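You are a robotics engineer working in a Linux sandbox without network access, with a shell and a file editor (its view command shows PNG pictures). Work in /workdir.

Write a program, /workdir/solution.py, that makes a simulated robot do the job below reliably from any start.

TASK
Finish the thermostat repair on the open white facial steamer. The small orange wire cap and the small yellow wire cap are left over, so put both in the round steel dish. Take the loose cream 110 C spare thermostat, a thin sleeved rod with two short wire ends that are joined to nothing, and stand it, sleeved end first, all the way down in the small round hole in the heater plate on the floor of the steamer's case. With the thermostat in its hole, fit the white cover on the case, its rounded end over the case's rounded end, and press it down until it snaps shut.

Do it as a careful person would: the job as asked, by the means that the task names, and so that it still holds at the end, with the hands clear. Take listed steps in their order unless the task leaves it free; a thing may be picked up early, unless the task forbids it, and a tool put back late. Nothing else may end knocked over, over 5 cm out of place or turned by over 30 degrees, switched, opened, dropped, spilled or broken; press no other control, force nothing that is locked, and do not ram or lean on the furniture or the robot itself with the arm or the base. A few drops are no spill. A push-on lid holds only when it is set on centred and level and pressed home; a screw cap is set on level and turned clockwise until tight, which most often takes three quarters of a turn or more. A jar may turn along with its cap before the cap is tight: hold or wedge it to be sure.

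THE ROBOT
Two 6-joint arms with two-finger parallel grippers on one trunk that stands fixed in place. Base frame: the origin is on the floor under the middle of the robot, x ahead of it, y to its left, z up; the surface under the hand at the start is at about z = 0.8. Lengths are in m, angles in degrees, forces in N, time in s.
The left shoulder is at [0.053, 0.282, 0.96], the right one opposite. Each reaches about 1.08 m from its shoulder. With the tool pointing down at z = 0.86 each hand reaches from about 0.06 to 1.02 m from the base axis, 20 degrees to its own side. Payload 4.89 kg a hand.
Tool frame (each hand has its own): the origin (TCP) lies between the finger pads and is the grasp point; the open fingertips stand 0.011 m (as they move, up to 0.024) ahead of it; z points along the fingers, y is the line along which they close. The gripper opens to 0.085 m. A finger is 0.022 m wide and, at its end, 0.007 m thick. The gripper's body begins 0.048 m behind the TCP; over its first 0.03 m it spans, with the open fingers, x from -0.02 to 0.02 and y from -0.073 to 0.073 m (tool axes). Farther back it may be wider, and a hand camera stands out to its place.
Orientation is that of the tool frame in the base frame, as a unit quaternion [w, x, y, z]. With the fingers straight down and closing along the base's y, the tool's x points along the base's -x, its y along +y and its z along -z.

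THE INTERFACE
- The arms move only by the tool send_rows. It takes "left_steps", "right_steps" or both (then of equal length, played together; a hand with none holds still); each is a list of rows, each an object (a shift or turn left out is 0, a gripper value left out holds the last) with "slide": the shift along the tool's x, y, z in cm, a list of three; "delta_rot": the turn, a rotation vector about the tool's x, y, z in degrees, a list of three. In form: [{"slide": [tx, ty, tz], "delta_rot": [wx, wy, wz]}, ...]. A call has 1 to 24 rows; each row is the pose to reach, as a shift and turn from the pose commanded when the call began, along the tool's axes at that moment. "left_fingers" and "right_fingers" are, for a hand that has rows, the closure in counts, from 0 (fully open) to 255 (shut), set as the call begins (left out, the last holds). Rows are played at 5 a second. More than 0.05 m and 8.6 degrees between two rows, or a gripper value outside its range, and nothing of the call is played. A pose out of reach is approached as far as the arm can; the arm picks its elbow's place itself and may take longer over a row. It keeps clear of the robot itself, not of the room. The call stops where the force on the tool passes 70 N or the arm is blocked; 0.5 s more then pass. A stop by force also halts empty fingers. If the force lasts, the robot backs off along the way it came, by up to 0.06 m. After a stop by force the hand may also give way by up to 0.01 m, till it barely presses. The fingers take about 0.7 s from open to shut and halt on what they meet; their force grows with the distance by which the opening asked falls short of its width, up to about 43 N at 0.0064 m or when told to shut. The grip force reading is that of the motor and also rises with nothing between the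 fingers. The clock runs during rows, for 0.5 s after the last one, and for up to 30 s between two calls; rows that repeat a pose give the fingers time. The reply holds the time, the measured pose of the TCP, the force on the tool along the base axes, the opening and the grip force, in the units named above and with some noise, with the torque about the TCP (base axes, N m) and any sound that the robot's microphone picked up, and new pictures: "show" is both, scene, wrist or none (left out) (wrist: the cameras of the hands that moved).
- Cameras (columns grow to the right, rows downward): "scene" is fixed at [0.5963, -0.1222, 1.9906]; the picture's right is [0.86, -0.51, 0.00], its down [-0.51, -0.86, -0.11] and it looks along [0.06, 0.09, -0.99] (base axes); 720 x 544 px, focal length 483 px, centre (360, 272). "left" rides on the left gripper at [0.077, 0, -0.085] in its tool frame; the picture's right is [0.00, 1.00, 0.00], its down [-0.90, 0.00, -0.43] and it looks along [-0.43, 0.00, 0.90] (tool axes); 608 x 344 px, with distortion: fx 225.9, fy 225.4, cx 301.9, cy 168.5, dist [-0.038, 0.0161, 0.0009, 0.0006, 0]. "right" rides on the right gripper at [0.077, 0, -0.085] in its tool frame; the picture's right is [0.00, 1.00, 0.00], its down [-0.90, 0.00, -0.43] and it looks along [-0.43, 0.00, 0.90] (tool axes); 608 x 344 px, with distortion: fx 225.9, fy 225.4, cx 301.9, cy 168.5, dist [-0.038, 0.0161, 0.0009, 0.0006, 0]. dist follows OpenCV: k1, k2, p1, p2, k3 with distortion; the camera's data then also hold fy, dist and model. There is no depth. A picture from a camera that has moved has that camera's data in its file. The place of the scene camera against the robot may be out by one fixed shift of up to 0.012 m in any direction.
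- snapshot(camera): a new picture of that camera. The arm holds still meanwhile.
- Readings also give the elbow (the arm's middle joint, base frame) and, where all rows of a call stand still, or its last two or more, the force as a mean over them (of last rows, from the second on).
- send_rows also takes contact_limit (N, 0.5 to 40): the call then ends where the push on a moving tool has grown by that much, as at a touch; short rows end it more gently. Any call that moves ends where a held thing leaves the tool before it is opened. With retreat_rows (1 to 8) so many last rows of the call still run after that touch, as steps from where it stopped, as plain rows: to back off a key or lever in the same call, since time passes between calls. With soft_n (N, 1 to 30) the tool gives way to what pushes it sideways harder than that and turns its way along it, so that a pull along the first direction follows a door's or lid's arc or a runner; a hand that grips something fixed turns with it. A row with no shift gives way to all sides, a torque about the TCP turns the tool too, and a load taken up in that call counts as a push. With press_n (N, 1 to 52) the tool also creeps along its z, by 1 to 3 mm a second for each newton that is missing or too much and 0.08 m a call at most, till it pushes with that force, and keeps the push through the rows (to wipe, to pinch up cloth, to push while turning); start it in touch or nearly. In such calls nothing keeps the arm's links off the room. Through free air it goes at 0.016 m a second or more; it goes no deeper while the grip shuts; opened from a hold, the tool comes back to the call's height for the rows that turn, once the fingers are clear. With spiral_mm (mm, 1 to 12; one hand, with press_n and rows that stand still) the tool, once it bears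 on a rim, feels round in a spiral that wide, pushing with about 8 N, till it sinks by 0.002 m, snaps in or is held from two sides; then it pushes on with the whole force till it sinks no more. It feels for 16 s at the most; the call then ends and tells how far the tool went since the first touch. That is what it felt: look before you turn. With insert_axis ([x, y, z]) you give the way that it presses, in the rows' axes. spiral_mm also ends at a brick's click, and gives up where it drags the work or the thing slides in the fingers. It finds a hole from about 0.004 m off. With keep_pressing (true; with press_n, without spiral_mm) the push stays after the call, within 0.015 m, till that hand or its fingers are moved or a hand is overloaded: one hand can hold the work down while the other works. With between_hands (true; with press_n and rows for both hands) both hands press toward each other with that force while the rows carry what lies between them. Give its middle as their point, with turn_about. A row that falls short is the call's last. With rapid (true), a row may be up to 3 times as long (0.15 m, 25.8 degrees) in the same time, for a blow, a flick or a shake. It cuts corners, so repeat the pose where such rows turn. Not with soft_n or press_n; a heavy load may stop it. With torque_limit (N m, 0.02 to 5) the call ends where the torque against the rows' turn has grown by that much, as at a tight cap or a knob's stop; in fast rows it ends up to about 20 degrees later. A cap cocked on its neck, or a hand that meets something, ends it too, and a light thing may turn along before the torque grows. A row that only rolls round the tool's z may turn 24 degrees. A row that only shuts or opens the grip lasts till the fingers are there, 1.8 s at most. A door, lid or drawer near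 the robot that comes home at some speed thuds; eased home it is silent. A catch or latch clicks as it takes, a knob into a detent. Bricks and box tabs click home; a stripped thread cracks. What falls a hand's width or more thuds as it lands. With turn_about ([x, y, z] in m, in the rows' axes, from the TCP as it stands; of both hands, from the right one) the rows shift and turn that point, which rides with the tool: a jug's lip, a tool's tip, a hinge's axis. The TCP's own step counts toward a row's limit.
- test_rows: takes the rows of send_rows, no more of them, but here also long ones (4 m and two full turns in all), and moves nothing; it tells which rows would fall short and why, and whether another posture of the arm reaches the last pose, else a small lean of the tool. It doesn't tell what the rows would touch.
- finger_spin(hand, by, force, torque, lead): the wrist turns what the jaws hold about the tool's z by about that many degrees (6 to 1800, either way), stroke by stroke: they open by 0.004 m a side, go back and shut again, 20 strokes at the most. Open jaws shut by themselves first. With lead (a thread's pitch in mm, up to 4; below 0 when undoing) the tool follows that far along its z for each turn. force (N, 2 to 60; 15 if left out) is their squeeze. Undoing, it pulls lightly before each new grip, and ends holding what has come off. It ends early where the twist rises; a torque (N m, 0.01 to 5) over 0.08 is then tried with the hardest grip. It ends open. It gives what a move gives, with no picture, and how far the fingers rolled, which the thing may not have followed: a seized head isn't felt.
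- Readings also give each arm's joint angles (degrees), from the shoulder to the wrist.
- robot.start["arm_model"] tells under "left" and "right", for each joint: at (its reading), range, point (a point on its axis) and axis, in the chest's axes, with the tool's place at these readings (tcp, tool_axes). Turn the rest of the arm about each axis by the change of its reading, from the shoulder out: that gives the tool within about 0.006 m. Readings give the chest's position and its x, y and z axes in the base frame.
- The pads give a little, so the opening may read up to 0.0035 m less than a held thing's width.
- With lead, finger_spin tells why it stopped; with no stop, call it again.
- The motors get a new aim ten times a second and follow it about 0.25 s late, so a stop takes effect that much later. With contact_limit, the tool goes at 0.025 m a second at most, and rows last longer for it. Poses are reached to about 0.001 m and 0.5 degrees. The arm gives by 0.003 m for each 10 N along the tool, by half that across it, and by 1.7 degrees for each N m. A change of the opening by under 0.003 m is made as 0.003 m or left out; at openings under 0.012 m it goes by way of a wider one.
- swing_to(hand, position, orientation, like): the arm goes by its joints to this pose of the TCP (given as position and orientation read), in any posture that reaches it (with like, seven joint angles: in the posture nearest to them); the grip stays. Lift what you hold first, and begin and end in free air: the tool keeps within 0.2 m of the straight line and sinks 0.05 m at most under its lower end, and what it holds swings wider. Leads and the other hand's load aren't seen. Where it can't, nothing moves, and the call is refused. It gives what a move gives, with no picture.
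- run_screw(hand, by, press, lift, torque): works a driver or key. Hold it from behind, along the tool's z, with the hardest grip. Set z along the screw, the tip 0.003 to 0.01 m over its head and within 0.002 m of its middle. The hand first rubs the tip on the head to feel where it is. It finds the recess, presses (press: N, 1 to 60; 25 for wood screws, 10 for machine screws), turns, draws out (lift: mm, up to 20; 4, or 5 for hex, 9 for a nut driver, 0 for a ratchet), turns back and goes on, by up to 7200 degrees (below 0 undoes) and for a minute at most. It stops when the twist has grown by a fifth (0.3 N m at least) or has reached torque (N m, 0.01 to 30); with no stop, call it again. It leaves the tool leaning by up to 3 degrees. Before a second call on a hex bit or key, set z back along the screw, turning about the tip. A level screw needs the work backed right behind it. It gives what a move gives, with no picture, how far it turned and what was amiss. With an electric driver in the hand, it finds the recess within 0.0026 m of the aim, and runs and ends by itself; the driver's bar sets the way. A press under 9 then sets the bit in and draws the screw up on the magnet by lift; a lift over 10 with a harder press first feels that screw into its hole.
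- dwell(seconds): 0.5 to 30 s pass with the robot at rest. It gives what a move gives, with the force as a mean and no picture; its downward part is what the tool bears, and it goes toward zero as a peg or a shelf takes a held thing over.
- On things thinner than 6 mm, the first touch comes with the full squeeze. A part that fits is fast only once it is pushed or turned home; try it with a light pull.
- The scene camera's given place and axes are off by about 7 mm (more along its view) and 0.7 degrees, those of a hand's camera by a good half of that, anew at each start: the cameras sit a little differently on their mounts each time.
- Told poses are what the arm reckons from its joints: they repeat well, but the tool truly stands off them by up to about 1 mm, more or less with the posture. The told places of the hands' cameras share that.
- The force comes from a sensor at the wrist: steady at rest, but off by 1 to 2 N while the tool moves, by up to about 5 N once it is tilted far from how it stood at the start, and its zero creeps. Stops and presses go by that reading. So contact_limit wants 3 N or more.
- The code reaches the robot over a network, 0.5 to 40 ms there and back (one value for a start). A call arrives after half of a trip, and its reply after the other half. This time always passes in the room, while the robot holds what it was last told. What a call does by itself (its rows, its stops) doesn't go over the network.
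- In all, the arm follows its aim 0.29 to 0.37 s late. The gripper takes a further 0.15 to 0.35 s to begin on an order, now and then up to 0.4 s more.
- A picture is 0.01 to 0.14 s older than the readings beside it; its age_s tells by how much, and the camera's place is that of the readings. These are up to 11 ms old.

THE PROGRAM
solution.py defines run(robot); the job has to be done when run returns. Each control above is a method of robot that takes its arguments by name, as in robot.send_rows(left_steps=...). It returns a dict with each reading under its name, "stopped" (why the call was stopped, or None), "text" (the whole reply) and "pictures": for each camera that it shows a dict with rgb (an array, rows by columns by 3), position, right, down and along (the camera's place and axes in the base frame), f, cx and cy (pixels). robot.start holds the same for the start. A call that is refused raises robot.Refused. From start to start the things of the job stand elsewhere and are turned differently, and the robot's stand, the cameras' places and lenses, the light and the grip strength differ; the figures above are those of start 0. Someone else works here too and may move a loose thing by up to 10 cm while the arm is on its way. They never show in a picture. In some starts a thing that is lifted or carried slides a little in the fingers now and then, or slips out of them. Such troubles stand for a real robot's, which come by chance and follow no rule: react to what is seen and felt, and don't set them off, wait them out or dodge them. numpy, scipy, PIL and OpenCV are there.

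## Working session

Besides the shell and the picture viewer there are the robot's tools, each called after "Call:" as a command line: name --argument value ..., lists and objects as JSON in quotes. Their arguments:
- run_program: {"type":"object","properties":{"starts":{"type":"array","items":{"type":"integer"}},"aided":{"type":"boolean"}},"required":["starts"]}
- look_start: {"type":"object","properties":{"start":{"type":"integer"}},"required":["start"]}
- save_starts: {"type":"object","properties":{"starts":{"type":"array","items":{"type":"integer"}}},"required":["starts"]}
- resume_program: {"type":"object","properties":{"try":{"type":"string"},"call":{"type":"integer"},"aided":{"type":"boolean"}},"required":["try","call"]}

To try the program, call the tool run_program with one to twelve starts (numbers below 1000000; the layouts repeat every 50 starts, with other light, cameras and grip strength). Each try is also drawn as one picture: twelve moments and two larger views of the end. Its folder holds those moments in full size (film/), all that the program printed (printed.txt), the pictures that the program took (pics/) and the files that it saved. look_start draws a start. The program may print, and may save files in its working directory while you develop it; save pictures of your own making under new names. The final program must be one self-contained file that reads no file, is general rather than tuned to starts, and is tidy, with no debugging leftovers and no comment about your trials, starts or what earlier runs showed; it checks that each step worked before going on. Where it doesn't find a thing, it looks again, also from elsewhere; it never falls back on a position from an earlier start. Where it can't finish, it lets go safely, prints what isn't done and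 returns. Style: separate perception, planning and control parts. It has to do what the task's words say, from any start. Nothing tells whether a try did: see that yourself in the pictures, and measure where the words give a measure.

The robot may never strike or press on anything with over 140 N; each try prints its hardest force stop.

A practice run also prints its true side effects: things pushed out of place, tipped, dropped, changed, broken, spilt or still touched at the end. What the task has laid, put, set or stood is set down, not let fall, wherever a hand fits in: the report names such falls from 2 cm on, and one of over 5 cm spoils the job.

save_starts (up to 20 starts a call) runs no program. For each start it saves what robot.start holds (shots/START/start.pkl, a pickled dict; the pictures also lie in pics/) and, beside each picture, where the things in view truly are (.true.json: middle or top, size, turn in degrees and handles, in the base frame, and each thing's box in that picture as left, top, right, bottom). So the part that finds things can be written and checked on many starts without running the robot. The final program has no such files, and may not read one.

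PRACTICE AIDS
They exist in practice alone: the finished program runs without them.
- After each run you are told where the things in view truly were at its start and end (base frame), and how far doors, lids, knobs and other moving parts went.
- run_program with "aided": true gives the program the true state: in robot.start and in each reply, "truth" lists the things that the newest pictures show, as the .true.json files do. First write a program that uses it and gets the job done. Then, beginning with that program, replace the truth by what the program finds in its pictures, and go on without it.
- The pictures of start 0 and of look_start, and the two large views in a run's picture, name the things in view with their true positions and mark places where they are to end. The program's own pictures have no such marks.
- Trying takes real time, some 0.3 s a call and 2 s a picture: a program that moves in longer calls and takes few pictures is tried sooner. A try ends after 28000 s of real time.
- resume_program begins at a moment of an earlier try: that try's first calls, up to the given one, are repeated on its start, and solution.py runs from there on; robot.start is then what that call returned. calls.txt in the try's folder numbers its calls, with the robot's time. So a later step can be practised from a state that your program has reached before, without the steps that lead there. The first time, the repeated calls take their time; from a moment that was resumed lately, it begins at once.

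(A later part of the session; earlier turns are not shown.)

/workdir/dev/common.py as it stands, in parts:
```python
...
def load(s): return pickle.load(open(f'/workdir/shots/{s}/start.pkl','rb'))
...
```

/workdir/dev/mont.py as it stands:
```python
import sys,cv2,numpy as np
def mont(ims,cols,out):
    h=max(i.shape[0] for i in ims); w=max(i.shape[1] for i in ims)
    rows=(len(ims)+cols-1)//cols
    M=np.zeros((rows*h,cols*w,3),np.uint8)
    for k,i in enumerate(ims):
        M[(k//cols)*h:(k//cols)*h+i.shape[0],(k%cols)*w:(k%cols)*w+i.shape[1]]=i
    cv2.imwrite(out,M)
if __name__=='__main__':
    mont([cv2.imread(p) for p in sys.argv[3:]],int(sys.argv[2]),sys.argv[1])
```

```bash
cd /workdir && cat src/5_job.py
```

```text
# ---------------------------------------------------------------------------------------
# The job
# ---------------------------------------------------------------------------------------

TRIES = 5


class Job:
    """The steps of the repair, with what has been seen of the bench so far."""

    def __init__(self, robot):
        readings = dict(robot.start)
        self.hands = [Hand(robot, name, readings) for name in ("left", "right")]
        self.overview = []
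        self.room = self.dish = None

    @property
    def case(self):
        return self.room.case

    def hands_for(self, point):
        """The hand on the point's side of the bench, and the other, which it sends out of the way."""
        hand, other = self.hands if point[1] > self.case.origin[1] - 0.03 else self.hands[::-1]
        other.park(self.room)
        return hand, other

    def clear_hands(self):
        """Sets down what the hands hold, and parks them."""
        for hand in sorted(self.hands, key=lambda hand: hand.load is not None):
            if hand.load:
                hand.travel(self.room, [hand.load.rest], above=0.04)
                hand.feel(-0.06 * UP)
                hand.let_go()
            hand.park(self.room)

    # -- Looking ------------------------------------------------------------------------

    def look_over_bench(self, hand):
        views = hand.look_from(overview_poses(hand.arm))
        hand.park(self.room)
        return views

    def survey(self):
        """Finds the steamer, and calibrates the hand cameras on views of it."""
        self.clear_hands()
        seen = [self.look_over_bench(hand) for hand in self.hands]
        rough, score = search_outline(seen[0] + seen[1], RIM, RIM_Z, BENCH_AREA, ALL_HEADINGS)
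        note("rough", rough, score)
        self.overview = []
        for hand, views in zip(self.hands, seen):
            views += hand.look_from(ring_poses(hand.arm, rough.origin))
            hand.park(self.room)
            self.overview += hand.calibrate(views)
        case = find_case(self.overview, around(rough.origin, 0.05))
        if case is None:
            raise Trouble("the open steamer was not found")
        self.room = Room(case)

    def find(self, name, finder):
        """Finds a thing in the last views of the whole bench, or else in new ones."""
        found = finder(self.overview, BENCH_AREA) if self.overview else None
        if found is None:
            self.clear_hands()
            self.overview = [view for hand in self.hands for view in self.look_over_bench(hand)]
            found = finder(self.overview, BENCH_AREA)
        if found is None:
            raise Trouble(f"the {name} was not found")
        note("found", name, found)
        return found

    def look_at(self, hand, place, distance, heading=None):
        hand.travel(self.room, viewpoints(hand.arm, place, distance, heading),
                    opening=None if hand.load else FULL_OPENING)
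        return hand.look()

    def look_closely(self, hand, name, finder, place, distance, heading=None):
        """Looks where a thing was last seen, following it if it has moved; gives pose and view."""
        heading = hand.arm.plane(place) if heading is None else heading
        for farther, turn in ((0.0, 0), (0.07, 50), (0.07, -50)):
            view = self.look_at(hand, place, distance + farther, heading + turn)
            found = finder([view], around(place, 0.15))
            if found is not None and (farther or np.linalg.norm(found.origin - place) > 0.05):
                place = found.origin
                view = self.look_at(hand, place, distance, heading + turn)
                found = finder([view], around(place, 0.05))
            note("close", name, found)
            if found is not None:
                return found, view
        self.overview = []
        raise Trouble(f"the {name} is no longer where it was seen")

    def measure_case(self, hand, turn):
        case, view = self.look_closely(hand, "steamer", find_case, self.case.origin, 0.22,
                                       self.case.heading + turn)
        self.room = Room(case)
        return view

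    def touch_bench(self, hand, reach, lift):
        """Lowers the fingertips until they touch the bench or the mat, and lifts them just off it."""
        touched = hand.feel(-reach * UP)
        note("bench", hand.pose)
        if not touched or hand.pose.world(HAND)[:, 2].min() > BENCH_Z + 0.011:
            raise Trouble("the fingers did not come down on the bench")
        hand.move(hand.aim.at_height(hand.pose.origin[2] + lift))

    # -- The wire caps ------------------------------------------------------------------

    def measure_dish(self, hand):
        """Gives the number of caps in the dish."""
        try:
            self.dish, view = self.look_closely(hand, "dish", find_dish, self.dish.origin, 0.20)
        except Trouble:
            self.dish = None
            raise
        return count_caps_in_dish(view, self.dish)

    def pick_cap(self):
        def finder(views, area):
            return find_loose_cap(views, area, self.case, self.dish)

        rough = self.find("wire cap", finder)
        hand, _ = self.hands_for(rough.origin)
        cap, _ = self.look_closely(hand, "wire cap", finder, rough.origin, 0.19)
        hand.travel(self.room, cap_grasps(hand.arm, cap), above=0.03, opening=0.026)
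        self.touch_bench(hand, 0.045, lift=0.001)
        hand.take(Load("wire cap", HAND[:1], (0.006, 0.016), hand.aim), squeeze=0.004)
        note("gripped", hand.pose, hand.opening)
        return hand

    def put_cap_in_dish(self, hand):
        for _ in range(TRIES):
            side = -1 if self.measure_dish(hand) else 1
            hand.travel(self.room, dish_places(hand.arm, self.dish, side), above=0.04)
            touched = hand.feel(-0.05 * UP)
            note("down", hand.pose, hand.opening)
            if touched and find_dish([hand.look()], around(self.dish.origin, 0.01)):
                hand.let_go()
                return
        raise Trouble("the wire cap did not come down in the dish")

    def stow_caps(self):
        self.dish = self.dish or self.find("dish", find_dish)
        hand, _ = self.hands_for(self.dish.origin)
        for _ in range(2 - self.measure_dish(hand)):
            hand = self.pick_cap()
            self.put_cap_in_dish(hand)
        if self.measure_dish(hand) < 2:
            raise Trouble("there are not two wire caps to be seen in the dish")

    # -- The thermostat -----------------------------------------------------------------

    def pick_thermostat(self):
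        """Lifts it by its sleeve; gives the hand that holds it, and the other."""
        def finder(views, area):
            return find_thermostat(views, area, self.case)

        rough = self.find("thermostat", finder)
        hand, other = self.hands_for(rough.origin)
        rough, view = self.look_closely(hand, "thermostat", finder, rough.origin, 0.17)
        sleeve = measure_thermostat(view, rough)
        if sleeve is None:
            self.overview = []
            raise Trouble("what was taken for the thermostat does not look like it")
        note("sleeve", sleeve)
        hand.travel(self.room, [sleeve @ BY_SLEEVE.inverse()], above=0.03, opening=0.028)
        self.touch_bench(hand, 0.045, lift=0.001)
        hand.take(Load("thermostat", BY_SLEEVE.world([TIP, -2 * TIP]), (0.004, 0.009), hand.aim))
        note("gripped", hand.pose, hand.opening)
        return hand, other

    def hand_over(self, giver, taker):
        """Passes the thermostat on, so that it sticks out along the fingers, held by its wires."""
        give, take = handover_poses(giver.arm, self.dish)
        short = take.shifted(-0.06 * take.axes[:, 2])
        rest = lay_down_pose(taker.arm, giver.load.rest.world(BY_SLEEVE.origin))
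        giver.travel(self.room, [give])
        taker.travel(self.room, [short], opening=0.026)
        taker.move(take, step=0.02)
        try:
            taker.take(Load("thermostat", BY_WIRES.world([TIP]), (0.0005, 0.004), rest))
        except Trouble:
            taker.move(short, step=0.02)
            raise
        note("wires", taker.pose, taker.opening)
        giver.grip(0.028)
        giver.nudge(-0.04 * give.axes[:, 2])

    def measure_held_thermostat(self, watcher, holder):
        """Its frame in the tool frame of the hand that holds it."""
        expected = holder.pose @ BY_WIRES
        watcher.move(viewpoint(expected.origin, 0.18, watcher.aim.axes), opening=FULL_OPENING)
        rod, score = fit_sleeve(watcher.look(), expected, 0.012, range(-20, 21))
        note("rod", holder.pose.inverse() @ rod, score, rotation_vector(expected.axes.T @ rod.axes).round(1))
        if score < 0.5:
            raise Trouble("the thermostat is not to be seen in the hand")
        return holder.pose.inverse() @ rod

    def insert_thermostat(self, hand, rod):
        """Feels for the hole, and lets go only where the rod has gone down to its bottom."""
        mouth = insertion_pose(self.case, rod)
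        hand.travel(self.room, [mouth], above=0.14)
        hand.move(mouth.shifted(0.05 * UP), step=0.02)
        for offset in search_offsets():
            hand.move(mouth.shifted(offset).at_height(hand.aim.origin[2]))
            touched = hand.feel((mouth.origin[2] - HOLE_DEPTH - 0.012 - hand.aim.origin[2]) * UP)
            note("depth", hand.pose, mouth.origin[2] - hand.pose.origin[2], offset)
            if touched and mouth.origin[2] - hand.pose.origin[2] > HOLE_DEPTH / 2:
                hand.feel(-0.01 * UP, force=4.0)
                note("bottom", mouth.origin[2] - hand.pose.origin[2])
                hand.let_go()
                break
            hand.nudge(0.004 * UP)
        hand.move(hand.aim.at_height(mouth.origin[2] + 0.14), step=0.015)
        if hand.load:
            raise Trouble("the thermostat did not find the hole")

    def hole_looks_empty(self, hand):
        view = self.measure_case(hand, -140)
        note("plain", hole_plainness([view], self.case))
        return hole_plainness([view], self.case) > 0.5

    def fit_thermostat(self):
        giver, taker = self.pick_thermostat()
        self.hand_over(giver, taker)
        rod = self.measure_held_thermostat(giver, taker)
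        giver.park(self.room)
        self.measure_case(taker, -79)
        self.insert_thermostat(taker, rod)
        if self.hole_looks_empty(taker):
            raise Trouble("the hole still looks empty")

    # -- The cover ----------------------------------------------------------------------

    def take_catch(self, hand, cover):
        """From beside the catch, moves in until the pads are at the cover's wall, and shuts."""
        hand.move(hand.aim.shifted(-0.008 * cover.axes[:, 0]), step=0.003)
        points = AT_CATCH.local(COVER.points - COVER_FEET * UP)
        hand.take(Load("cover", points, (0.008, 0.012), hand.aim))
        note("gripped", hand.pose, hand.opening)

    def release_catch(self, hand):
        hand.grip(0.025)
        hand.nudge(0.04 * UP)

    def bring_cover(self, hand, rough):
        """Carries it high, as its free end may hang down, and sets it on the case."""
        cover, _ = self.look_closely(hand, "cover", find_cover, rough.origin, 0.27, rough.heading + 180)
        hand.travel(self.room, [beside_catch(cover)], above=0.04, opening=0.018)
        self.touch_bench(hand, 0.05, lift=0.0)
        self.take_catch(hand, cover)
        place = hand.travel(self.room, [self.case @ SEAT @ ERR @ AT_CATCH], above=0.09)
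        note("carried", truth(hand.robot, "cover"))
        hand.move(place.shifted(0.018 * UP), step=0.015)
        hand.settle(place.shifted(0.018 * UP))
        for force in (3.0, 6.0):
            if hand.pose.origin[2] > place.origin[2] + 0.010:
                hand.feel((place.origin[2] - hand.aim.origin[2]) * UP, force)
        note("laid", hand.pose, (hand.pose.origin - place.origin).round(4), wrap(hand.pose.heading - place.heading))
        self.release_catch(hand)

    def slide_cover_home(self, hand, cover):
        """Takes the cover by its catch where it lies askew on the rim, and slides it into its seat."""
        z = RIM_Z + FINGERTIPS + 0.001
        hand.travel(self.room, [beside_catch(cover).at_height(z)], above=0.04, opening=0.018)
        if hand.feel(-0.04 * UP):
            hand.move(hand.aim.at_height(hand.pose.origin[2] + 0.001))
        self.take_catch(hand, cover)
        hand.load = None
        home = (self.case @ AT_CATCH).at_height(hand.aim.origin[2] + 0.001)
        hand.move(home, step=0.003)
        hand.settle(home)
        self.release_catch(hand)

    def press_cover(self, hand):
        """Presses on it with growing force, if it lies low enough, until it snaps."""
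        top = hand.travel(self.room, [pressing_pose(self.case)], above=0.03, opening=0.0)
        hand.heard_snap = False
        hand.feel(-0.036 * UP)
        note("top", hand.pose.origin[2] - top.origin[2])
        if abs(hand.pose.origin[2] - top.origin[2]) < 0.005:
            for force in (20, 32, 42, 52):
                if not hand.heard_snap:
                    hand.press(force)
        hand.move(top.shifted(0.04 * UP), step=0.015)
        return hand.heard_snap

    def look_at_cover_on_case(self, hand):
        view = self.look_at(hand, self.case.origin, 0.21, self.case.heading - 90)
        cover = find_cover_on_case(view, self.case)
        note("seat", cover and self.case.inverse() @ cover, cover and cover_misfit(self.case, cover))
        return cover

    def fit_cover(self):
        rough = self.find("cover", find_cover)
        hand, _ = self.hands_for(rough.origin)
        self.measure_case(hand, -90)
        self.bring_cover(hand, rough)
        for _ in range(TRIES):
            cover = self.look_at_cover_on_case(hand)
            if cover is None:
                raise Trouble("the cover does not lie on the case")
            if cover_misfit(self.case, cover) < 0.0025 and self.press_cover(hand):
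                return
            self.slide_cover_home(hand, cover)
        raise Trouble("the cover did not snap shut")

    # -- The whole ----------------------------------------------------------------------

    def attempt(self, step):
        """Tries a step several times, with empty hands each time; tells whether it worked."""
        for _ in range(TRIES):
            try:
                self.clear_hands()
                step()
                return True
            except Trouble as trouble:
                print(f"Trouble: {trouble}.")
        return False


def run(robot):
    job = Job(robot)
    steps = [("find the open steamer", job.survey),
             ("put both wire caps in the dish", job.stow_caps),
             ("stand the spare thermostat in the hole", job.fit_thermostat),
             ("fit the cover and snap it shut", job.fit_cover)]
    while steps and job.attempt(steps[0][1]):
        print(f"Done: {steps.pop(0)[0]}.")
    if not job.attempt(job.clear_hands):
        print("Not done: clear the hands.")
    for task, _ in steps:
        print(f"Not done: {task}.")
```

```bash
cd /workdir && cat src/2a_camera.py src/2b_outline.py src/2c_small.py src/2d_things.py
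```

```text
# ---------------------------------------------------------------------------------------
# Perception: cameras
# ---------------------------------------------------------------------------------------

OPEN_FINGER = np.array([[0.0, 1.0], [0.22, 0.70], [0.30, 0.56], [0.40, 0.56], [0.40, 0.70],
                        [0.34, 0.88], [0.5, 0.88], [0.5, 1.0]])     # as shares of the picture


def free_of_gripper(shape, opening):
    """A mask of the pixels in which a hand camera does not see its own gripper."""
    height, width = shape
    free = np.ones(shape, np.uint8)
    if opening < 0.08:
        free[int(0.56 * height):] = 0
    for finger in (OPEN_FINGER, OPEN_FINGER * [-1, 1] + [1, 0]):
        cv2.fillPoly(free, [np.int32(finger * [width, height])], 0)
    return free


@dataclass(frozen=True, eq=False)
class View:
    """A picture with its camera, whose axes are the picture's right, down and along."""
    rgb: np.ndarray
    free: np.ndarray
    camera: Pose
    lens: np.ndarray
    distortion: np.ndarray

    @staticmethod
    def from_picture(picture, opening):
        u, _, v = np.linalg.svd(np.column_stack([picture[k] for k in ("right", "down", "along")]))
        lens = np.array([[picture["f"], 0, picture["cx"]],
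                         [0, picture.get("fy", picture["f"]), picture["cy"]], [0, 0, 1]], float)
        rgb = np.ascontiguousarray(picture["rgb"])
        return View(rgb, free_of_gripper(rgb.shape[:2], opening),
                    Pose(np.array(picture["position"], float), u @ v), lens,
                    np.array(picture.get("dist", np.zeros(5)), float))

    def corrected(self, mount, gains):
        """The view with its camera shifted and turned on its mount, and its colours balanced."""
        unclipped = np.clip((255.0 - self.rgb.max(axis=2, keepdims=True)) / 20, 0, 1)
        balanced = self.rgb * (1 + (gains - 1) * unclipped)
        return replace(self, camera=self.camera @ Pose(mount[:3], rotation(mount[3:])),
                       rgb=np.uint8(np.clip(balanced + 0.5, 0, 255)))

    def project(self, points):
        local = self.camera.local(points)
        depth = np.maximum(local[..., 2], 1e-6)
        x, y = np.clip(local[..., 0] / depth, -3, 3), np.clip(local[..., 1] / depth, -3, 3)
        k1, k2, p1, p2, k3 = self.distortion
        r2 = x * x + y * y
        radial = 1 + r2 * (k1 + r2 * (k2 + r2 * k3))
        bent = np.stack([x * radial + 2 * p1 * x * y + p2 * (r2 + 2 * x * x),
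                         y * radial + 2 * p2 * x * y + p1 * (r2 + 2 * y * y)], axis=-1)
        return bent * np.diag(self.lens)[:2] + self.lens[:2, 2]

    def local_rays(self, pixels):
        pixels = np.asarray(pixels, float).reshape(-1, 1, 2)
        flat = cv2.undistortPointsIter(pixels, self.lens, self.distortion, None, None,
                                       (3, 30, 1e-9)).reshape(-1, 2)
        return unit(np.column_stack([flat, np.ones(len(flat))]))

    def sample(self, points):
        """The colours at a two-dimensional array of points, and which of them are in sight."""
        pixels = self.project(points).astype(np.float32)
        colours = cv2.remap(self.rgb.astype(np.float32), pixels, None, cv2.INTER_CUBIC,
                            borderMode=cv2.BORDER_REPLICATE)
        seen = cv2.remap(self.free, pixels, None, cv2.INTER_NEAREST) > 0
        return np.clip(colours, 0, 255), seen


def matched_rays(views):
    """Pairs of view numbers, and of rays in camera axes, that show the same spot."""
    sift = cv2.SIFT_create(nfeatures=1500, contrastThreshold=0.01)
    features = {}
    for number, view in enumerate(views):
        grey = cv2.cvtColor(view.rgb, cv2.COLOR_RGB2GRAY) / 255.0
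        spots, descriptors = sift.detectAndCompute(np.uint8(255 * grey ** 0.6), view.free)
        if len(spots) > 2:
            features[number] = view.local_rays([spot.pt for spot in spots]), descriptors
    numbers, rays = [], []
    for i, j in itertools.combinations(features, 2):
        for best, second in cv2.BFMatcher().knnMatch(features[i][1], features[j][1], k=2):
            if best.distance < 0.75 * second.distance:
                numbers.append((i, j))
                rays.append((features[i][0][best.queryIdx], features[j][0][best.trainIdx]))
    return np.array(numbers), np.array(rays)


def calibrate_mount(views):
    """The shift and turn of a hand camera on its mount that make its views agree."""
    numbers, rays = matched_rays(views)
    if len(numbers) < 200:
        raise Trouble("the hand camera's pictures have too little in common to calibrate it")
    origins = np.array([view.camera.origin for view in views])
    axes = np.array([view.camera.axes for view in views])
    spread = np.repeat([0.004, 0.4], 3)

    def misses(mount, chosen):
        pairs = numbers[chosen]
        a, b = np.einsum("nkij,nkj->kni", (axes @ rotation(mount[3:]))[pairs], rays[chosen])
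        baseline = np.diff((origins + axes @ mount[:3])[pairs], axis=1)[:, 0]
        scale = np.sqrt(np.sum(np.cross(baseline, a) ** 2 + np.cross(baseline, b) ** 2, axis=1))
        return views[0].lens[0, 0] * np.sum(np.cross(a, b) * baseline, axis=1) / (scale + 1e-9)

    mount = np.zeros(6)
    for limit in (12.0, 5.0, 2.0, 1.2, 1.0):
        chosen = np.abs(misses(mount, slice(None))) < limit
        mount = robust_fit(lambda trial: misses(trial, chosen), mount, spread, 0.5 * limit)
    return mount


def calibrate_colours(views):
    """The gains that make the darker greys of the views neutral."""
    pixels = np.vstack([view.rgb[view.free > 0][::11] for view in views]).astype(float)
    bright, dim = pixels.max(axis=1), pixels.min(axis=1)
    greys = pixels[(dim > 0.65 * bright) & (bright > 25) & (bright < 140)]
    return 1 / np.median(greys / greys.mean(axis=1, keepdims=True), axis=0)


# ---------------------------------------------------------------------------------------
# Perception: large things, by their outlines
# ---------------------------------------------------------------------------------------

BENCH_AREA = (0.15, 1.10, -0.75, 0.75)      # least and greatest x, least and greatest y


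def around(point, radius):
    return point[0] - radius, point[0] + radius, point[1] - radius, point[1] + radius


def level_grid(area, z, cell):
    """Points of a level plane, with x growing along the columns and y along the rows."""
    x, y = np.meshgrid(np.arange(area[0], area[1], cell), np.arange(area[2], area[3], cell))
    return np.stack([x, y, np.full_like(x, z)], axis=-1)


def edge_maps(views, grid, bins):
    """For each of so many directions, how well the views agree on an edge across it."""
    total = np.zeros((bins, *grid.shape[:2]), np.float32)
    count = np.zeros(grid.shape[:2], np.float32)
    for view in views:
        colours, seen = view.sample(grid)
        seen = cv2.erode(np.uint8(seen), np.ones((5, 5))).astype(np.float32)
        image = cv2.GaussianBlur(np.log(colours + 20), None, 0.7)
        dx, dy = (cv2.Sobel(image, -1, *order, scale=1 / 8) for order in ((1, 0), (0, 1)))
        xx, yy, xy = (product.mean(axis=2) for product in (dx * dx, dy * dy, dx * dy))
        for k in range(bins):
            angle = 2 * np.pi * k / bins
            total[k] += seen * ((xx - yy) * np.cos(angle) + 2 * xy * np.sin(angle)) / (xx + yy + 0.003)
        count += seen
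    return total / (count + 0.3 * np.sqrt(len(views)))


def search_outline(views, shape, z, area, headings, cell=0.004, bins=16):
    """The level pose at height z in which the outline best matches edges, and its score."""
    margin = int(np.abs(shape.points).max() * 1.4 / cell)
    grid = level_grid(np.add(area, np.array([-1, 1, -1, 1]) * margin * cell), z, cell)
    maps = [cv2.blur(m, (2, 2)) for m in edge_maps(views, grid, bins)]
    rows, columns = (size - 2 * margin for size in grid.shape[:2])
    best = None, -1.0
    for heading in headings:
        frame = Pose.level(np.zeros(3), heading)
        offsets = np.rint(frame.world(shape.points[::2]) / cell + 0.5).astype(int) + margin
        kinds = np.rint(bearing(frame.world(shape.normals[::2]).T) * bins / 180).astype(int) % bins
        score = sum(maps[k][y:y + rows, x:x + columns] for (x, y, _), k in zip(offsets, kinds))
        row, column = np.unravel_index(np.argmax(score), score.shape)
        if score[row, column] / len(kinds) > best[1]:
            best = (Pose.level(grid[row + margin, column + margin], heading),
                    score[row, column] / len(kinds))
    return best


def find_edges(view, points, normals, reach):
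    """Where a pale body ends, within reach of each point along its normal, and which were found."""
    step = 0.00025
    offsets = np.arange(-reach - 0.002, reach + 0.002, step)
    tangents = np.cross(UP, normals)
    lines = points[:, None] + offsets[:, None] * normals[:, None]
    samples = [view.sample(lines + side * tangents[:, None]) for side in (-0.0012, 0, 0.0012)]
    colours = np.mean([colour for colour, _ in samples], axis=0)
    seen = np.all([mask for _, mask in samples], axis=(0, 2))
    slope = np.gradient(cv2.GaussianBlur(colours, (9, 1), 1.6), axis=1) * 0.001 / step
    tint = np.stack([slope[..., 0] - slope[..., 1], slope[..., 2] - slope[..., 1]], axis=-1)
    strength = np.hypot(np.maximum(-slope.mean(axis=2), 0), np.linalg.norm(tint, axis=2))
    peak = np.argmax(strength * np.exp(-0.5 * (offsets / (1.2 * reach)) ** 2), axis=1)
    weights = np.maximum(strength - 0.6 * strength[np.arange(len(peak)), peak, None], 0)
    weights *= np.abs(offsets - offsets[peak, None]) < 0.0016
    found = weights @ offsets / (weights.sum(axis=1) + 1e-9)
    strong = strength[np.arange(len(peak)), peak] > 8
    return points + found[:, None] * normals, seen, seen & strong & (np.abs(found) < reach)


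LEVEL = (0.02, 0.02, 1e-5, 1e-3, 1e-3, 10.0)    # how far a fit may shift and turn a pose


def fit_outline(views, shape, guess, freedom=LEVEL, reaches=(0.008, 0.003, 0.002)):
    """Refines a pose on the silhouette; also gives the share of the outline that agrees."""
    spread = np.append(freedom, 0.0005)

    def posed(change):
        return guess @ Pose(change[:3], rotation(change[3:6]))

    change = np.zeros(7)
    for reach in reaches:
        pose, sightings, in_sight = posed(change), [], 0
        for view in views:
            points = shape.silhouette(pose.local(view.camera.origin))
            normals = shape.normals @ pose.axes.T
            edges, seen, found = find_edges(view, pose.world(points), normals, reach)
            planes = unit(np.cross(np.cross(UP, normals), edges - view.camera.origin))
            planes *= np.sign(np.sum(planes * normals, axis=1))[:, None]
            sightings.append(np.hstack([points, planes, edges])[found])
            in_sight += seen.sum()
        points, planes, edges = np.hsplit(np.vstack(sightings), 3)
        if len(points) < 20:
            return guess, 0.0

        def misses(trial):
            return np.sum((posed(trial).world(points) - edges) * planes, axis=1) + trial[6]

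        change = robust_fit(misses, change, spread, 0.15 * reach)
    return posed(change), np.sum(np.abs(misses(change)) < 0.001) / in_sight


# ---------------------------------------------------------------------------------------
# Perception: small things, by their colours
# ---------------------------------------------------------------------------------------

@dataclass(frozen=True, eq=False)
class Sighting:
    """A rod seen from `eye`, with its direction and how well it fits what is looked for."""
    centre: np.ndarray
    along: np.ndarray
    eye: np.ndarray
    score: float


def colour_mask(view, rod, grid):
    """Which points of a grid have about the rod's colour, the colours, and which are in sight."""
    colours, seen = view.sample(grid)
    hue, saturation, brightness = cv2.split(cv2.cvtColor(colours / 255, cv2.COLOR_RGB2HSV))
    warm = ((hue > 12) & (hue < 100)) | (saturation < 0.08)
    mask = (seen & warm & (brightness > rod.brightness)
            & (saturation >= rod.saturation[0]) & (saturation <= rod.saturation[1]))
    return cv2.morphologyEx(np.uint8(mask), cv2.MORPH_CLOSE, np.ones((3, 3))), colours, seen


def sight_rods(view, rod, grid):
    """The blobs on a level grid that have the rod's colour and size."""
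    mask, colours, seen = colour_mask(view, rod, grid)
    border = cv2.erode(np.uint8(seen), np.ones((5, 5)), borderValue=0) == 0
    count, labels, stats, _ = cv2.connectedComponentsWithStats(mask)
    cell = np.linalg.norm(grid[0, 1] - grid[0, 0])
    sizes = stats[:, cv2.CC_STAT_AREA] * cell ** 2 / (rod.length * rod.width)
    for label in np.flatnonzero((sizes > 0.4) & (sizes < 2.6)):
        blob = labels == label
        centre = grid[blob].mean(axis=0)
        variances, axes = np.linalg.eigh(np.cov(grid[blob].T))
        (width, length), (across, along) = np.sqrt(12 * np.abs(variances[1:])), axes.T[1:]
        sight = unit(centre - view.camera.origin)
        colour = np.median(colours[blob], axis=0)[None, None] / 255
        tone, tint, brightness = cv2.cvtColor(colour, cv2.COLOR_RGB2HSV).ravel()
        if border[blob].any() or sight[2] > -0.55 or tint < 0.05 or not rod.hue[0] < tone <= rod.hue[1]:
            continue
        widened = rod.width * np.hypot(1, sight @ across / sight[2])
        misfit = np.hypot(np.log(length / rod.length) / 0.2, np.log(width / widened + 1e-9) / 0.3)
        if misfit < 2:
            yield Sighting(centre, along, view.camera.origin,
                           np.exp(-0.25 * misfit ** 2) * brightness ** 2)


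def meeting_point(sightings):
    """Where the lines of sight meet; where they are nearly parallel, it keeps its height."""
    matrix = 0.03 * np.outer(UP, UP)
    vector = matrix @ sightings[0].centre
    for sighting in sightings:
        sight = unit(sighting.centre - sighting.eye)
        matrix = matrix + np.eye(3) - np.outer(sight, sight)
        vector = vector + sighting.eye - sight * (sight @ sighting.eye)
    return np.linalg.solve(matrix, vector)


def find_rod(views, rod, area, allowed, z=BENCH_Z + 0.007):
    """The level pose of the best rod in the area, with x along it, or None.

    Only sightings that are `allowed` count, and marks that lie flat on the bench do not.
    """
    grid = level_grid(area, z, np.clip((area[1] - area[0]) / 500, 0.0005, 0.0014))
    sightings = [s for view in views for s in sight_rods(view, rod, grid) if allowed(s)]
    best, best_score = None, 0.0
    for first in sightings:
        group = [s for s in sightings if np.linalg.norm(s.centre - first.centre) < 0.012]
        centre = meeting_point(group)
        score = sum(s.score for s in group)
        if centre[2] > BENCH_Z + 0.0015 and score > best_score:
            along = sum(s.score * s.along * np.sign(s.along @ first.along) for s in group)
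            best, best_score = Pose.level(centre, bearing(along)), score
    return best


def frame_grid(frame, half_length, half_width, cell):
    """Points of a frame's xy-plane, with its origin in the middle."""
    x, y = (cell * np.arange(-round(half / cell), round(half / cell) + 1)
            for half in (half_length, half_width))
    return frame.world(np.stack(np.broadcast_arrays(x, y[:, None], 0.0), axis=-1))


def fit_sleeve(view, guess, reach, turns):
    """The thermostat in the xy-plane of a guessed frame, and how plain it is.

    The frame has its origin in the middle of the sleeve, and x toward the wires.
    """
    cell, half = 0.0004, THERMOSTAT.length / 2
    x, y, _ = frame_grid(Pose.level(np.zeros(3), 0), half + 0.006, 0.0068, cell).T
    sleeve = (np.abs(x) < half) & (np.abs(y) < THERMOSTAT.width / 2)
    metal = ((x < -half) & (np.abs(y) < 0.0029)) * 0.6 + ((x > half) & (np.abs(y) < 0.0024)) * 0.2
    template = np.float32([sleeve + metal, sleeve]).T.copy()
    rows, columns = template.shape[0] // 2, template.shape[1] // 2
    best = guess, -1.0
    for turn in turns:
        frame = guess @ Pose.level(np.zeros(3), turn)
        grid = frame_grid(frame, reach + columns * cell, reach + rows * cell, cell)
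        colours, _ = view.sample(grid)
        cream = np.clip(colours[..., :2].min(axis=2) - colours[..., 2], 0, 25)
        match = cv2.matchTemplate(cv2.merge([colours[..., 1] / 6, cream]), template,
                                  cv2.TM_CCOEFF_NORMED)
        _, score, _, (column, row) = cv2.minMaxLoc(match)
        if score > best[1]:
            best = Pose(grid[row + rows, column + columns], frame.axes), score
    return best


def toward_wires(view, sleeve):
    """The level sleeve's frame, turned so that x points to the end with the wires."""
    def wire_marks(frame):
        beyond = frame.shifted(frame.axes[:, 0] * (THERMOSTAT.length / 2 + 0.0145))
        colours, _ = view.sample(frame_grid(beyond, 0.005, 0.008, 0.0004))
        across = colours.mean(axis=1)
        middle = np.abs(np.linspace(-0.008, 0.008, len(across))) < 0.0035
        return np.abs(across[middle] - np.median(across[~middle], axis=0)).mean()

    return max((sleeve, Pose.level(sleeve.origin, sleeve.heading + 180)), key=wire_marks)


def hole_plainness(views, case):
    """How plainly the best of the views shows an empty dark hole at its place in the case."""
    cell, radius = 0.00025, HOLE_RADIUS + 0.003
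    disc = frame_grid(Pose.level(np.zeros(3), 0), radius, radius, cell)
    template = np.float32(np.linalg.norm(disc, axis=2) > HOLE_RADIUS)
    grid = frame_grid(Pose(case.world(HOLE), case.axes), radius + 0.002, radius + 0.002, cell)
    images = [np.log(colours.mean(axis=2) + 10)
              for colours, seen in (view.sample(grid) for view in views) if seen.all()]
    return max((cv2.matchTemplate(image, template, cv2.TM_CCOEFF_NORMED).max() for image in images),
               default=0.0)


def behind_steamer(case, sighting):
    """Whether the line of sight runs into the open case or through it."""
    eye, point = case.local(sighting.eye), case.local(sighting.centre)
    at_rim = point + (eye - point) * point[2] / (point[2] - eye[2])
    return bool(np.all(np.sum((at_rim - RIM.points) * RIM.normals, axis=1) < 0.004))


# ---------------------------------------------------------------------------------------
# Perception: the things of the job.  Each finder gives a pose, or None.
# ---------------------------------------------------------------------------------------

ALL_HEADINGS = range(0, 360, 4)


def find_outline(views, shape, z, area, headings):
    """Searches for a level outline and refines it."""
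    guess, _ = search_outline(views, shape, z + shape.wall[-1, 1] / 3, area, headings)
    pose, share = fit_outline(views, shape, guess.at_height(z), reaches=(0.012, 0.006, 0.003, 0.002))
    return pose if share > 0.5 else None


def find_case(views, area):
    return find_outline(views, RIM, RIM_Z, area, ALL_HEADINGS)


def find_cover(views, area):
    return find_outline(views, COVER, BENCH_Z + COVER_FEET, area, ALL_HEADINGS)


def find_cover_on_case(view, case):
    """The cover, if it lies on the case at all: the open case is dark inside."""
    colours, _ = view.sample(frame_grid(case, 0.05, 0.03, 0.002))
    note("dark", np.mean(colours.max(axis=2) < 90))
    if np.mean(colours.max(axis=2) < 90) > 0.15:
        return None
    return find_outline([view], COVER, RIM_Z + 0.003, around(case.origin, 0.05),
                        case.heading + np.arange(-30, 31, 3))


def find_dish(views, area):
    return find_outline(views, DISH, DISH_RIM_Z, area, [0])


def count_caps_in_dish(view, dish):
    """Goes by the area of their colours, as they may lie against each other."""
    cell = 0.0005
    grid = level_grid(around(dish.origin, DISH_RADIUS), DISH_FLOOR_Z + CAP.width / 2, cell)
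    mask, _, _ = colour_mask(view, CAP, grid)
    inside = np.linalg.norm((grid - dish.origin)[..., :2], axis=2) < 0.8 * DISH_RADIUS
    note("area", mask[inside].sum() * cell ** 2 / (CAP.length * CAP.width))
    return int(mask[inside].sum() * cell ** 2 / (CAP.length * CAP.width) + 0.55)


def is_in_dish(point, dish):
    return np.linalg.norm((point - dish.origin)[:2]) < DISH_RADIUS


def find_loose_cap(views, area, case, dish):
    """A wire cap that is neither in the steamer nor in the dish."""
    return find_rod(views, CAP, area,
                    lambda s: not behind_steamer(case, s) and not is_in_dish(s.centre, dish))


def find_thermostat(views, area, case):
    return find_rod(views, THERMOSTAT, area, lambda s: not behind_steamer(case, s))


def measure_thermostat(view, rough):
    """The frame of the thermostat that lies on the bench, from a close view."""
    lying = toward_wires(view, rough.at_height(BENCH_Z + THERMOSTAT.width / 2))
    sleeve, score = fit_sleeve(view, lying, 0.006, range(-6, 7))
    return sleeve if score > 0.6 else None
```

```bash
cd /workdir; ls runs; grep -v ' off ' runs/021_start4/printed.txt | tail -50; cat dev/data.py dev/show.py
```

```text
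004_start0
005_start0
006_start0
007_start0
008_start0
009_start0
010_start0
011_start0
012_start0
013_start0
013_start27
013_start4
013_start48
014_start0
015_start0
016_start0
017_start0
018_start0
019_start0
020_start0
021_start26
021_start4
021_start48
[95 p25] close dish [0.3406, 0.1304, 0.842] h0.65
[95 p25] area 0.0000
[95 p25] found wire cap [0.9015, 0.3763, 0.81] h172.40
[103 p26] close wire cap [0.9018, 0.3768, 0.807] h168.44
[111 p26] bench [0.9014, 0.3775, 0.8283] h168.52
[114 p26] gripped [0.9013, 0.3773, 0.8293] h168.52 0.0096
[124 p27] close dish [0.3411, 0.1305, 0.842] h-0.45
[124 p27] area 0.0000
[130 p27] down [0.3487, 0.145, 0.8386] h153.76 0.0096
[131 p28] found wire cap [0.9015, 0.3763, 0.81] h172.40
[140 p29] close wire cap [0.8944, 0.4174, 0.807] h-174.05
[149 p29] bench [0.8938, 0.4173, 0.8283] h-173.93
[151 p29] gripped [0.8939, 0.4172, 0.8296] h-173.93 0.0096
[161 p30] close dish [0.341, 0.1305, 0.842] h0.24
[161 p30] area 0.8667
[167 p30] down [0.3334, 0.1145, 0.8391] h153.76 0.0096
[170 p32] close dish [0.3408, 0.1304, 0.842] h-0.42
[170 p32] area 1.8296
Done: put both wire caps in the dish.
[176 p32] found thermostat [0.3913, -0.0504, 0.8039] h-179.87
[185 p33] close thermostat [0.3924, -0.0507, 0.807] h-179.90
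[185 p33] sleeve [0.3948, -0.0503, 0.8035] h0.10
[192 p33] bench [0.3852, -0.0507, 0.8243] h-179.66
[194 p33] gripped [0.385, -0.0507, 0.825] h179.89 0.0068
[210 p33] wires [0.406, -0.1227, 0.9559] h179.79 0.0012
[214 p34] rod [0.0041, 0.0, 0.051] h-90.05 0.8686 [0. 0. 0.]
[225 p35] close steamer [0.6449, 0.0932, 0.945] h90.01
[235 p35] depth [0.6776, 0.11, 0.9064] h-169.09 0.0186 [0. 0. 0.]
[236 p35] bottom 0.0286
[245 p36] close steamer [0.6447, 0.0936, 0.945] h89.95
[245 p36] plain 0.1881
Done: stand the spare thermostat in the hole.
[251 p36] found cover [0.853, -0.3263, 0.809] h98.01
[259 p37] close steamer [0.6458, 0.0934, 0.945] h90.12
[265 p38] close cover [0.8535, -0.3262, 0.809] h98.01
[276 p38] bench [0.8364, -0.2031, 0.8247] h98.27
[280 p38] gripped [0.8373, -0.2114, 0.825] h98.27 0.0100
Trouble: the right hand fell short of its goal.
Trouble: the right hand fell short of its goal.
[299 p38]    ! right stopped in row 2 (right hand): the force on the tool passed its limit at 86 N (the readings are from after the stop); the commanded pose is now the measured one None [0.7836, -0.2121, 1.0583] h98.75 0.0096
Trouble: the right hand was stopped: stopped in row 2 (right hand): the force on the tool passed its limit at 86 N (the readings are from after the stop); the commanded pose is now the measured one.
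[302 p38]    ! right stopped in row 5 (right hand): the held thing left the tool; the commanded pose is now the measured one None [0.8166, -0.211, 0.9564] h97.86 0.0000
Trouble: the cover slipped out of the right hand.
[310 p38] found cover [0.853, -0.3263, 0.809] h98.01
[319 p39] close steamer [0.6615, 0.1063, 0.945] h76.17
[326 p40] close cover None
[335 p42] close cover None
[343 p44] close cover None
Trouble: the cover is no longer where it was seen.
Not done: fit the cover and snap it shut.
import pickle,glob,os,json,sys
sys.path.insert(0,'/workdir/dev')
from sol import *
from mont import mont
np.set_printoptions(linewidth=200,suppress=True,precision=4)
OFF={'013_start0':(0,0),'013_start27':(0,0),'013_start48':(0.05,-0.05),'013_start4':(0,0.1)}
def raw(run,pat):
    out={}
    for f in sorted(glob.glob(f'/workdir/runs/{run}/{pat}.pkl')):
        p=pickle.load(open(f,'rb')); out[os.path.basename(f)[:-4]]=View.from_picture(p,p['width'])
    return out
def mounts(run):
    f=f'/workdir/runs/{run}/mounts.npy'
    if not os.path.exists(f): np.save(f,[calibrate_mount(list(raw(run,c+'[orh]?').values())) for c in 'lr'])
    return dict(zip('lr',np.load(f)))
def views(run,pat):
    M=mounts(run); G={c:calibrate_colours(list(raw(run,c+'[or]?').values())) for c in 'lr'}
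    return {n:v.corrected(M[n[0]],G[n[0]]) for n,v in raw(run,pat).items()}
def plane(frame,x0,x1,y0,y1,res,z=0):
    X,Y=np.meshgrid(np.arange(x0,x1,res),np.arange(y1,y0,-res)); return frame.world(np.stack([X,Y,X*0+z],-1))
def bgr(c,g=0.8): return np.uint8(255*(np.clip(c,0,255)/255)**g)[...,::-1].copy()
def label(im,t): cv2.putText(im,t,(4,14),0,0.5,(0,255,0),1); return im
class Plot:
    def __init__(s,x0,x1,y0,y1,dx,dy,t='',w=600,h=400):
        s.a=(x0,x1,y0,y1,w,h); s.im=np.full((h,w,3),255,np.uint8)
        for x in np.arange(np.ceil(x0/dx)*dx,x1,dx): u,_=s.px(x,0); cv2.line(s.im,(u,0),(u,h),(220,)*3); cv2.putText(s.im,f'{x:.3g}' if abs(x)>1e-9 else '0',(u+2,h-4),0,0.35,(0,0,0))
        for y in np.arange(np.ceil(y0/dy)*dy,y1,dy): _,v=s.px(0,y); cv2.line(s.im,(0,v),(w,v),(220,)*3); cv2.putText(s.im,f'{y:.3g}' if abs(y)>1e-9 else '0',(2,v-2),0,0.35,(0,0,0))
        cv2.putText(s.im,t,(40,14),0,0.5,(0,120,0))
    def px(s,x,y): x0,x1,y0,y1,w,h=s.a; return int((x-x0)/(x1-x0)*w),int((y1-y)/(y1-y0)*h)
    def pts(s,X,Y,c=(200,0,0),r=0):
        for x,y in zip(X,Y):
            if np.isfinite(x+y): cv2.circle(s.im,s.px(x,y),r,c,-1)
        return s
def pv(run,n):
    p=pickle.load(open(f'/workdir/runs/{run}/p{n}.pkl','rb')); return View(p['rgb'],p['free'],Pose(*p['camera']),p['lens'],p['dist'])
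def pd(run,n): return pickle.load(open(f'/workdir/runs/{run}/p{n}.pkl','rb'))
def draw(v,items,sc=2,g=0.8,crop=None):
    im=cv2.resize(bgr(v.rgb.astype(float),g),None,fx=sc,fy=sc,interpolation=cv2.INTER_CUBIC)
    for pts,c in items:
        for u in v.project(pts): cv2.circle(im,(int((u[0]+.5)*sc),int((u[1]+.5)*sc)),1,c,-1)
    return im if crop is None else im[int(crop[1]*sc):int(crop[3]*sc),int(crop[0]*sc):int(crop[2]*sc)]
def sil(v,shape,pose): return pose.world(shape.silhouette(pose.local(v.camera.origin)))
import sys,pickle,cv2,numpy as np
sys.path.insert(0,'/workdir/dev')
from mont import mont
# show.py out cols scale dir names... ; name may have :x0,y0,x1,y1 crop
out,cols,sc,d=sys.argv[1],int(sys.argv[2]),float(sys.argv[3]),sys.argv[4]
import os
g=float(os.environ.get('G',1))
ims=[]
for n in sys.argv[5:]:
    crop=None
    if ':' in n: n,c=n.split(':'); crop=list(map(int,c.split(',')))
    if os.path.exists(f'{d}/{n}.pkl'): im=pickle.load(open(f'{d}/{n}.pkl','rb'))['rgb'][...,::-1]
    else: im=cv2.imread(f'{d}/{n}' + ('' if n.endswith('.png') else '.png'))
    if crop: im=im[crop[1]:crop[3],crop[0]:crop[2]]
    im=cv2.resize(im,None,fx=sc,fy=sc,interpolation=cv2.INTER_CUBIC)
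    if g!=1: im=(255*(im/255.)**g).astype(np.uint8)
    cv2.putText(im,n,(4,14),0,0.5,(0,255,0),1); ims.append(im)
mont(ims,cols,'/workdir/view/'+out+'.png')
```

```bash
cd /workdir && grep -A12 'gripped \[0.8373' runs/021_start4/printed.txt | cut -c1-330; tail -60 runs/021_start4/calls.txt | cut -c1-220; ls runs/021_start4 runs/021_start4/film
```

```text
[280 p38] gripped [0.8373, -0.2114, 0.825] h98.27 0.0100
[288 p38]    off right [-2.8 -3.3 -3. ] [0.6408, 0.2105, 1.049] h89.51 [38.6, 65.3, 0.0, 1.7, 67.1, 90.7, 129.0] [2.8, -5.6, -2.4] 19 (None,) {}
[289 p38]    off right [-2.8 -3.1 -2.9] [0.6408, 0.2107, 1.0491] h89.67 [38.6, 65.3, 0.0, 1.7, 67.1, 90.7, 128.9] [2.7, -5.6, -2.4] 2 (None,) {}
[290 p38]    off right [-3.  -2.9 -2.8] [0.6406, 0.2109, 1.0492] h89.59 [38.6, 65.7, 0.0, 0.9, 66.7, 90.7, 128.9] [2.4, -6.7, -3.1] 2 (None,) {}
Trouble: the right hand fell short of its goal.
[294 p38]    off right [ 5.5 -0.8 10.7] [0.7863, -0.2123, 1.0599] h98.27 [5.9, 35.5, 0.0, 55.4, 92.2, 90.4, 87.6] [8.5, -3.6, 17.4] 19 (None,) {}
[295 p38]    off right [ 2.8 -1.7 10.7] [0.7836, -0.2132, 1.0599] h97.86 [5.9, 35.2, 0.0, 55.9, 92.2, 90.7, 88.0] [17.9, -8.6, 34.6] 2 (None,) {}
[296 p38]    off right [ 3.  -2.5  9.6] [0.7838, -0.214, 1.0588] h98.43 [5.8, 35.5, 0.0, 55.5, 91.6, 90.4, 87.4] [26.4, -13.5, 51.3] 2 (None,) {}
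Trouble: the right hand fell short of its goal.
[299 p38]    ! right stopped in row 2 (right hand): the force on the tool passed its limit at 86 N (the readings are from after the stop); the commanded pose is now the measured one None [0.7836, -0.2121, 1.0583] h98.75 0.0096
[299 p38]    off right [ 2.3 -0.6  0.8] [0.7836, -0.2121, 1.0583] h98.75 [6.1, 35.8, 0.0, 55.1, 91.5, 91.2, 87.3] [-1.3, 0.5, 0.6] 8 (None,) {}
Trouble: the right hand was stopped: stopped in row 2 (right hand): the force on the tool passed its limit at 86 N (the readings are from after the stop); the commanded pose is now the measured one.
[300 p38]    off right [ 2.4 -0.6 -3.2] [0.7832, -0.2121, 1.0551] h97.86 [5.6, 35.8, 0.0, 55.2, 90.9, 89.4, 87.8] [0.0, 0.3, -1.3] 2 (None,) {}
213 277.4 s send_rows
214 278.8 s send_rows
215 280.0 s send_rows
216 280.0 s test_rows
217 281.6 s send_rows
218 283.8 s send_rows
219 288.2 s send_rows
220 289.0 s send_rows
221 289.8 s send_rows
222 289.8 s test_rows
223 294.2 s send_rows
224 295.2 s send_rows
225 296.2 s send_rows
226 296.2 s test_rows
227 297.2 s send_rows
228 298.2 s send_rows
229 299.0 s send_rows
230 299.1 s test_rows
231 300.1 s send_rows
232 301.1 s send_rows
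233 302.4 s send_rows
234 304.3 s send_rows
235 305.3 s send_rows
236 308.9 s send_rows
237 309.9 s send_rows
238 311.0 s test_rows
239 315.9 s send_rows
240 316.9 s send_rows
241 318.1 s send_rows
242 319.1 s send_rows
243 319.1 s snapshot
244 319.2 s test_rows
245 322.4 s send_rows
246 323.4 s send_rows
247 324.8 s send_rows
248 325.8 s send_rows
249 325.8 s snapshot
250 325.9 s test_rows
251 327.1 s send_rows
252 328.1 s send_rows
253 329.1 s send_rows
254 331.5 s send_rows
255 331.5 s snapshot
256 331.6 s test_rows
257 333.1 s send_rows
258 334.1 s send_rows
259 335.4 s send_rows
260 335.4 s snapshot
261 335.4 s test_rows
262 336.6 s send_rows
263 340.4 s send_rows
264 340.4 s snapshot
265 340.5 s test_rows
266 341.5 s send_rows
267 342.7 s send_rows
268 342.7 s snapshot
269 344.6 s send_rows
270 345.6 s send_rows
271 350.2 s send_rows
272 351.2 s send_rows
runs/021_start4:
calls.txt
film
film.png
p0.pkl
p1.pkl
p10.pkl
p11.pkl
p12.pkl
p13.pkl
p14.pkl
p15.pkl
p16.pkl
p17.pkl
p18.pkl
p19.pkl
p2.pkl
p20.pkl
p21.pkl
p22.pkl
p23.pkl
p24.pkl
p25.pkl
p26.pkl
p27.pkl
p28.pkl
p29.pkl
p3.pkl
p30.pkl
p31.pkl
p32.pkl
p33.pkl
p34.pkl
p35.pkl
p36.pkl
p37.pkl
p38.pkl
p39.pkl
p4.pkl
p40.pkl
p41.pkl
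p42.pkl
p43.pkl
p44.pkl
p5.pkl
p6.pkl
p7.pkl
p8.pkl
p9.pkl
pics
printed.txt
solution.py

runs/021_start4/film:
00_0s.png
01_20s.png
02_47s.png
03_71s.png
04_89s.png
05_114s.png
06_139s.png
07_175s.png
08_207s.png
09_250s.png
10_310s.png
11_351s.png
```

```bash
cd /workdir && python3 - <<'E'
import json,glob
f=sorted(glob.glob('shots/0/pics/*.true.json')+glob.glob('shots/0/*.true.json'))
print(f)
for t in json.load(open([x for x in f if 'scene' in x][0])) if f else []:
    print(t)
E
G=0.8 python3 dev/show.py a 2 1.5 runs/021_start4 p38 p40 p41 p43
```

```text
['shots/0/pics/000_left.true.json', 'shots/0/pics/000_right.true.json', 'shots/0/pics/000_scene.true.json']
time_s
things
```

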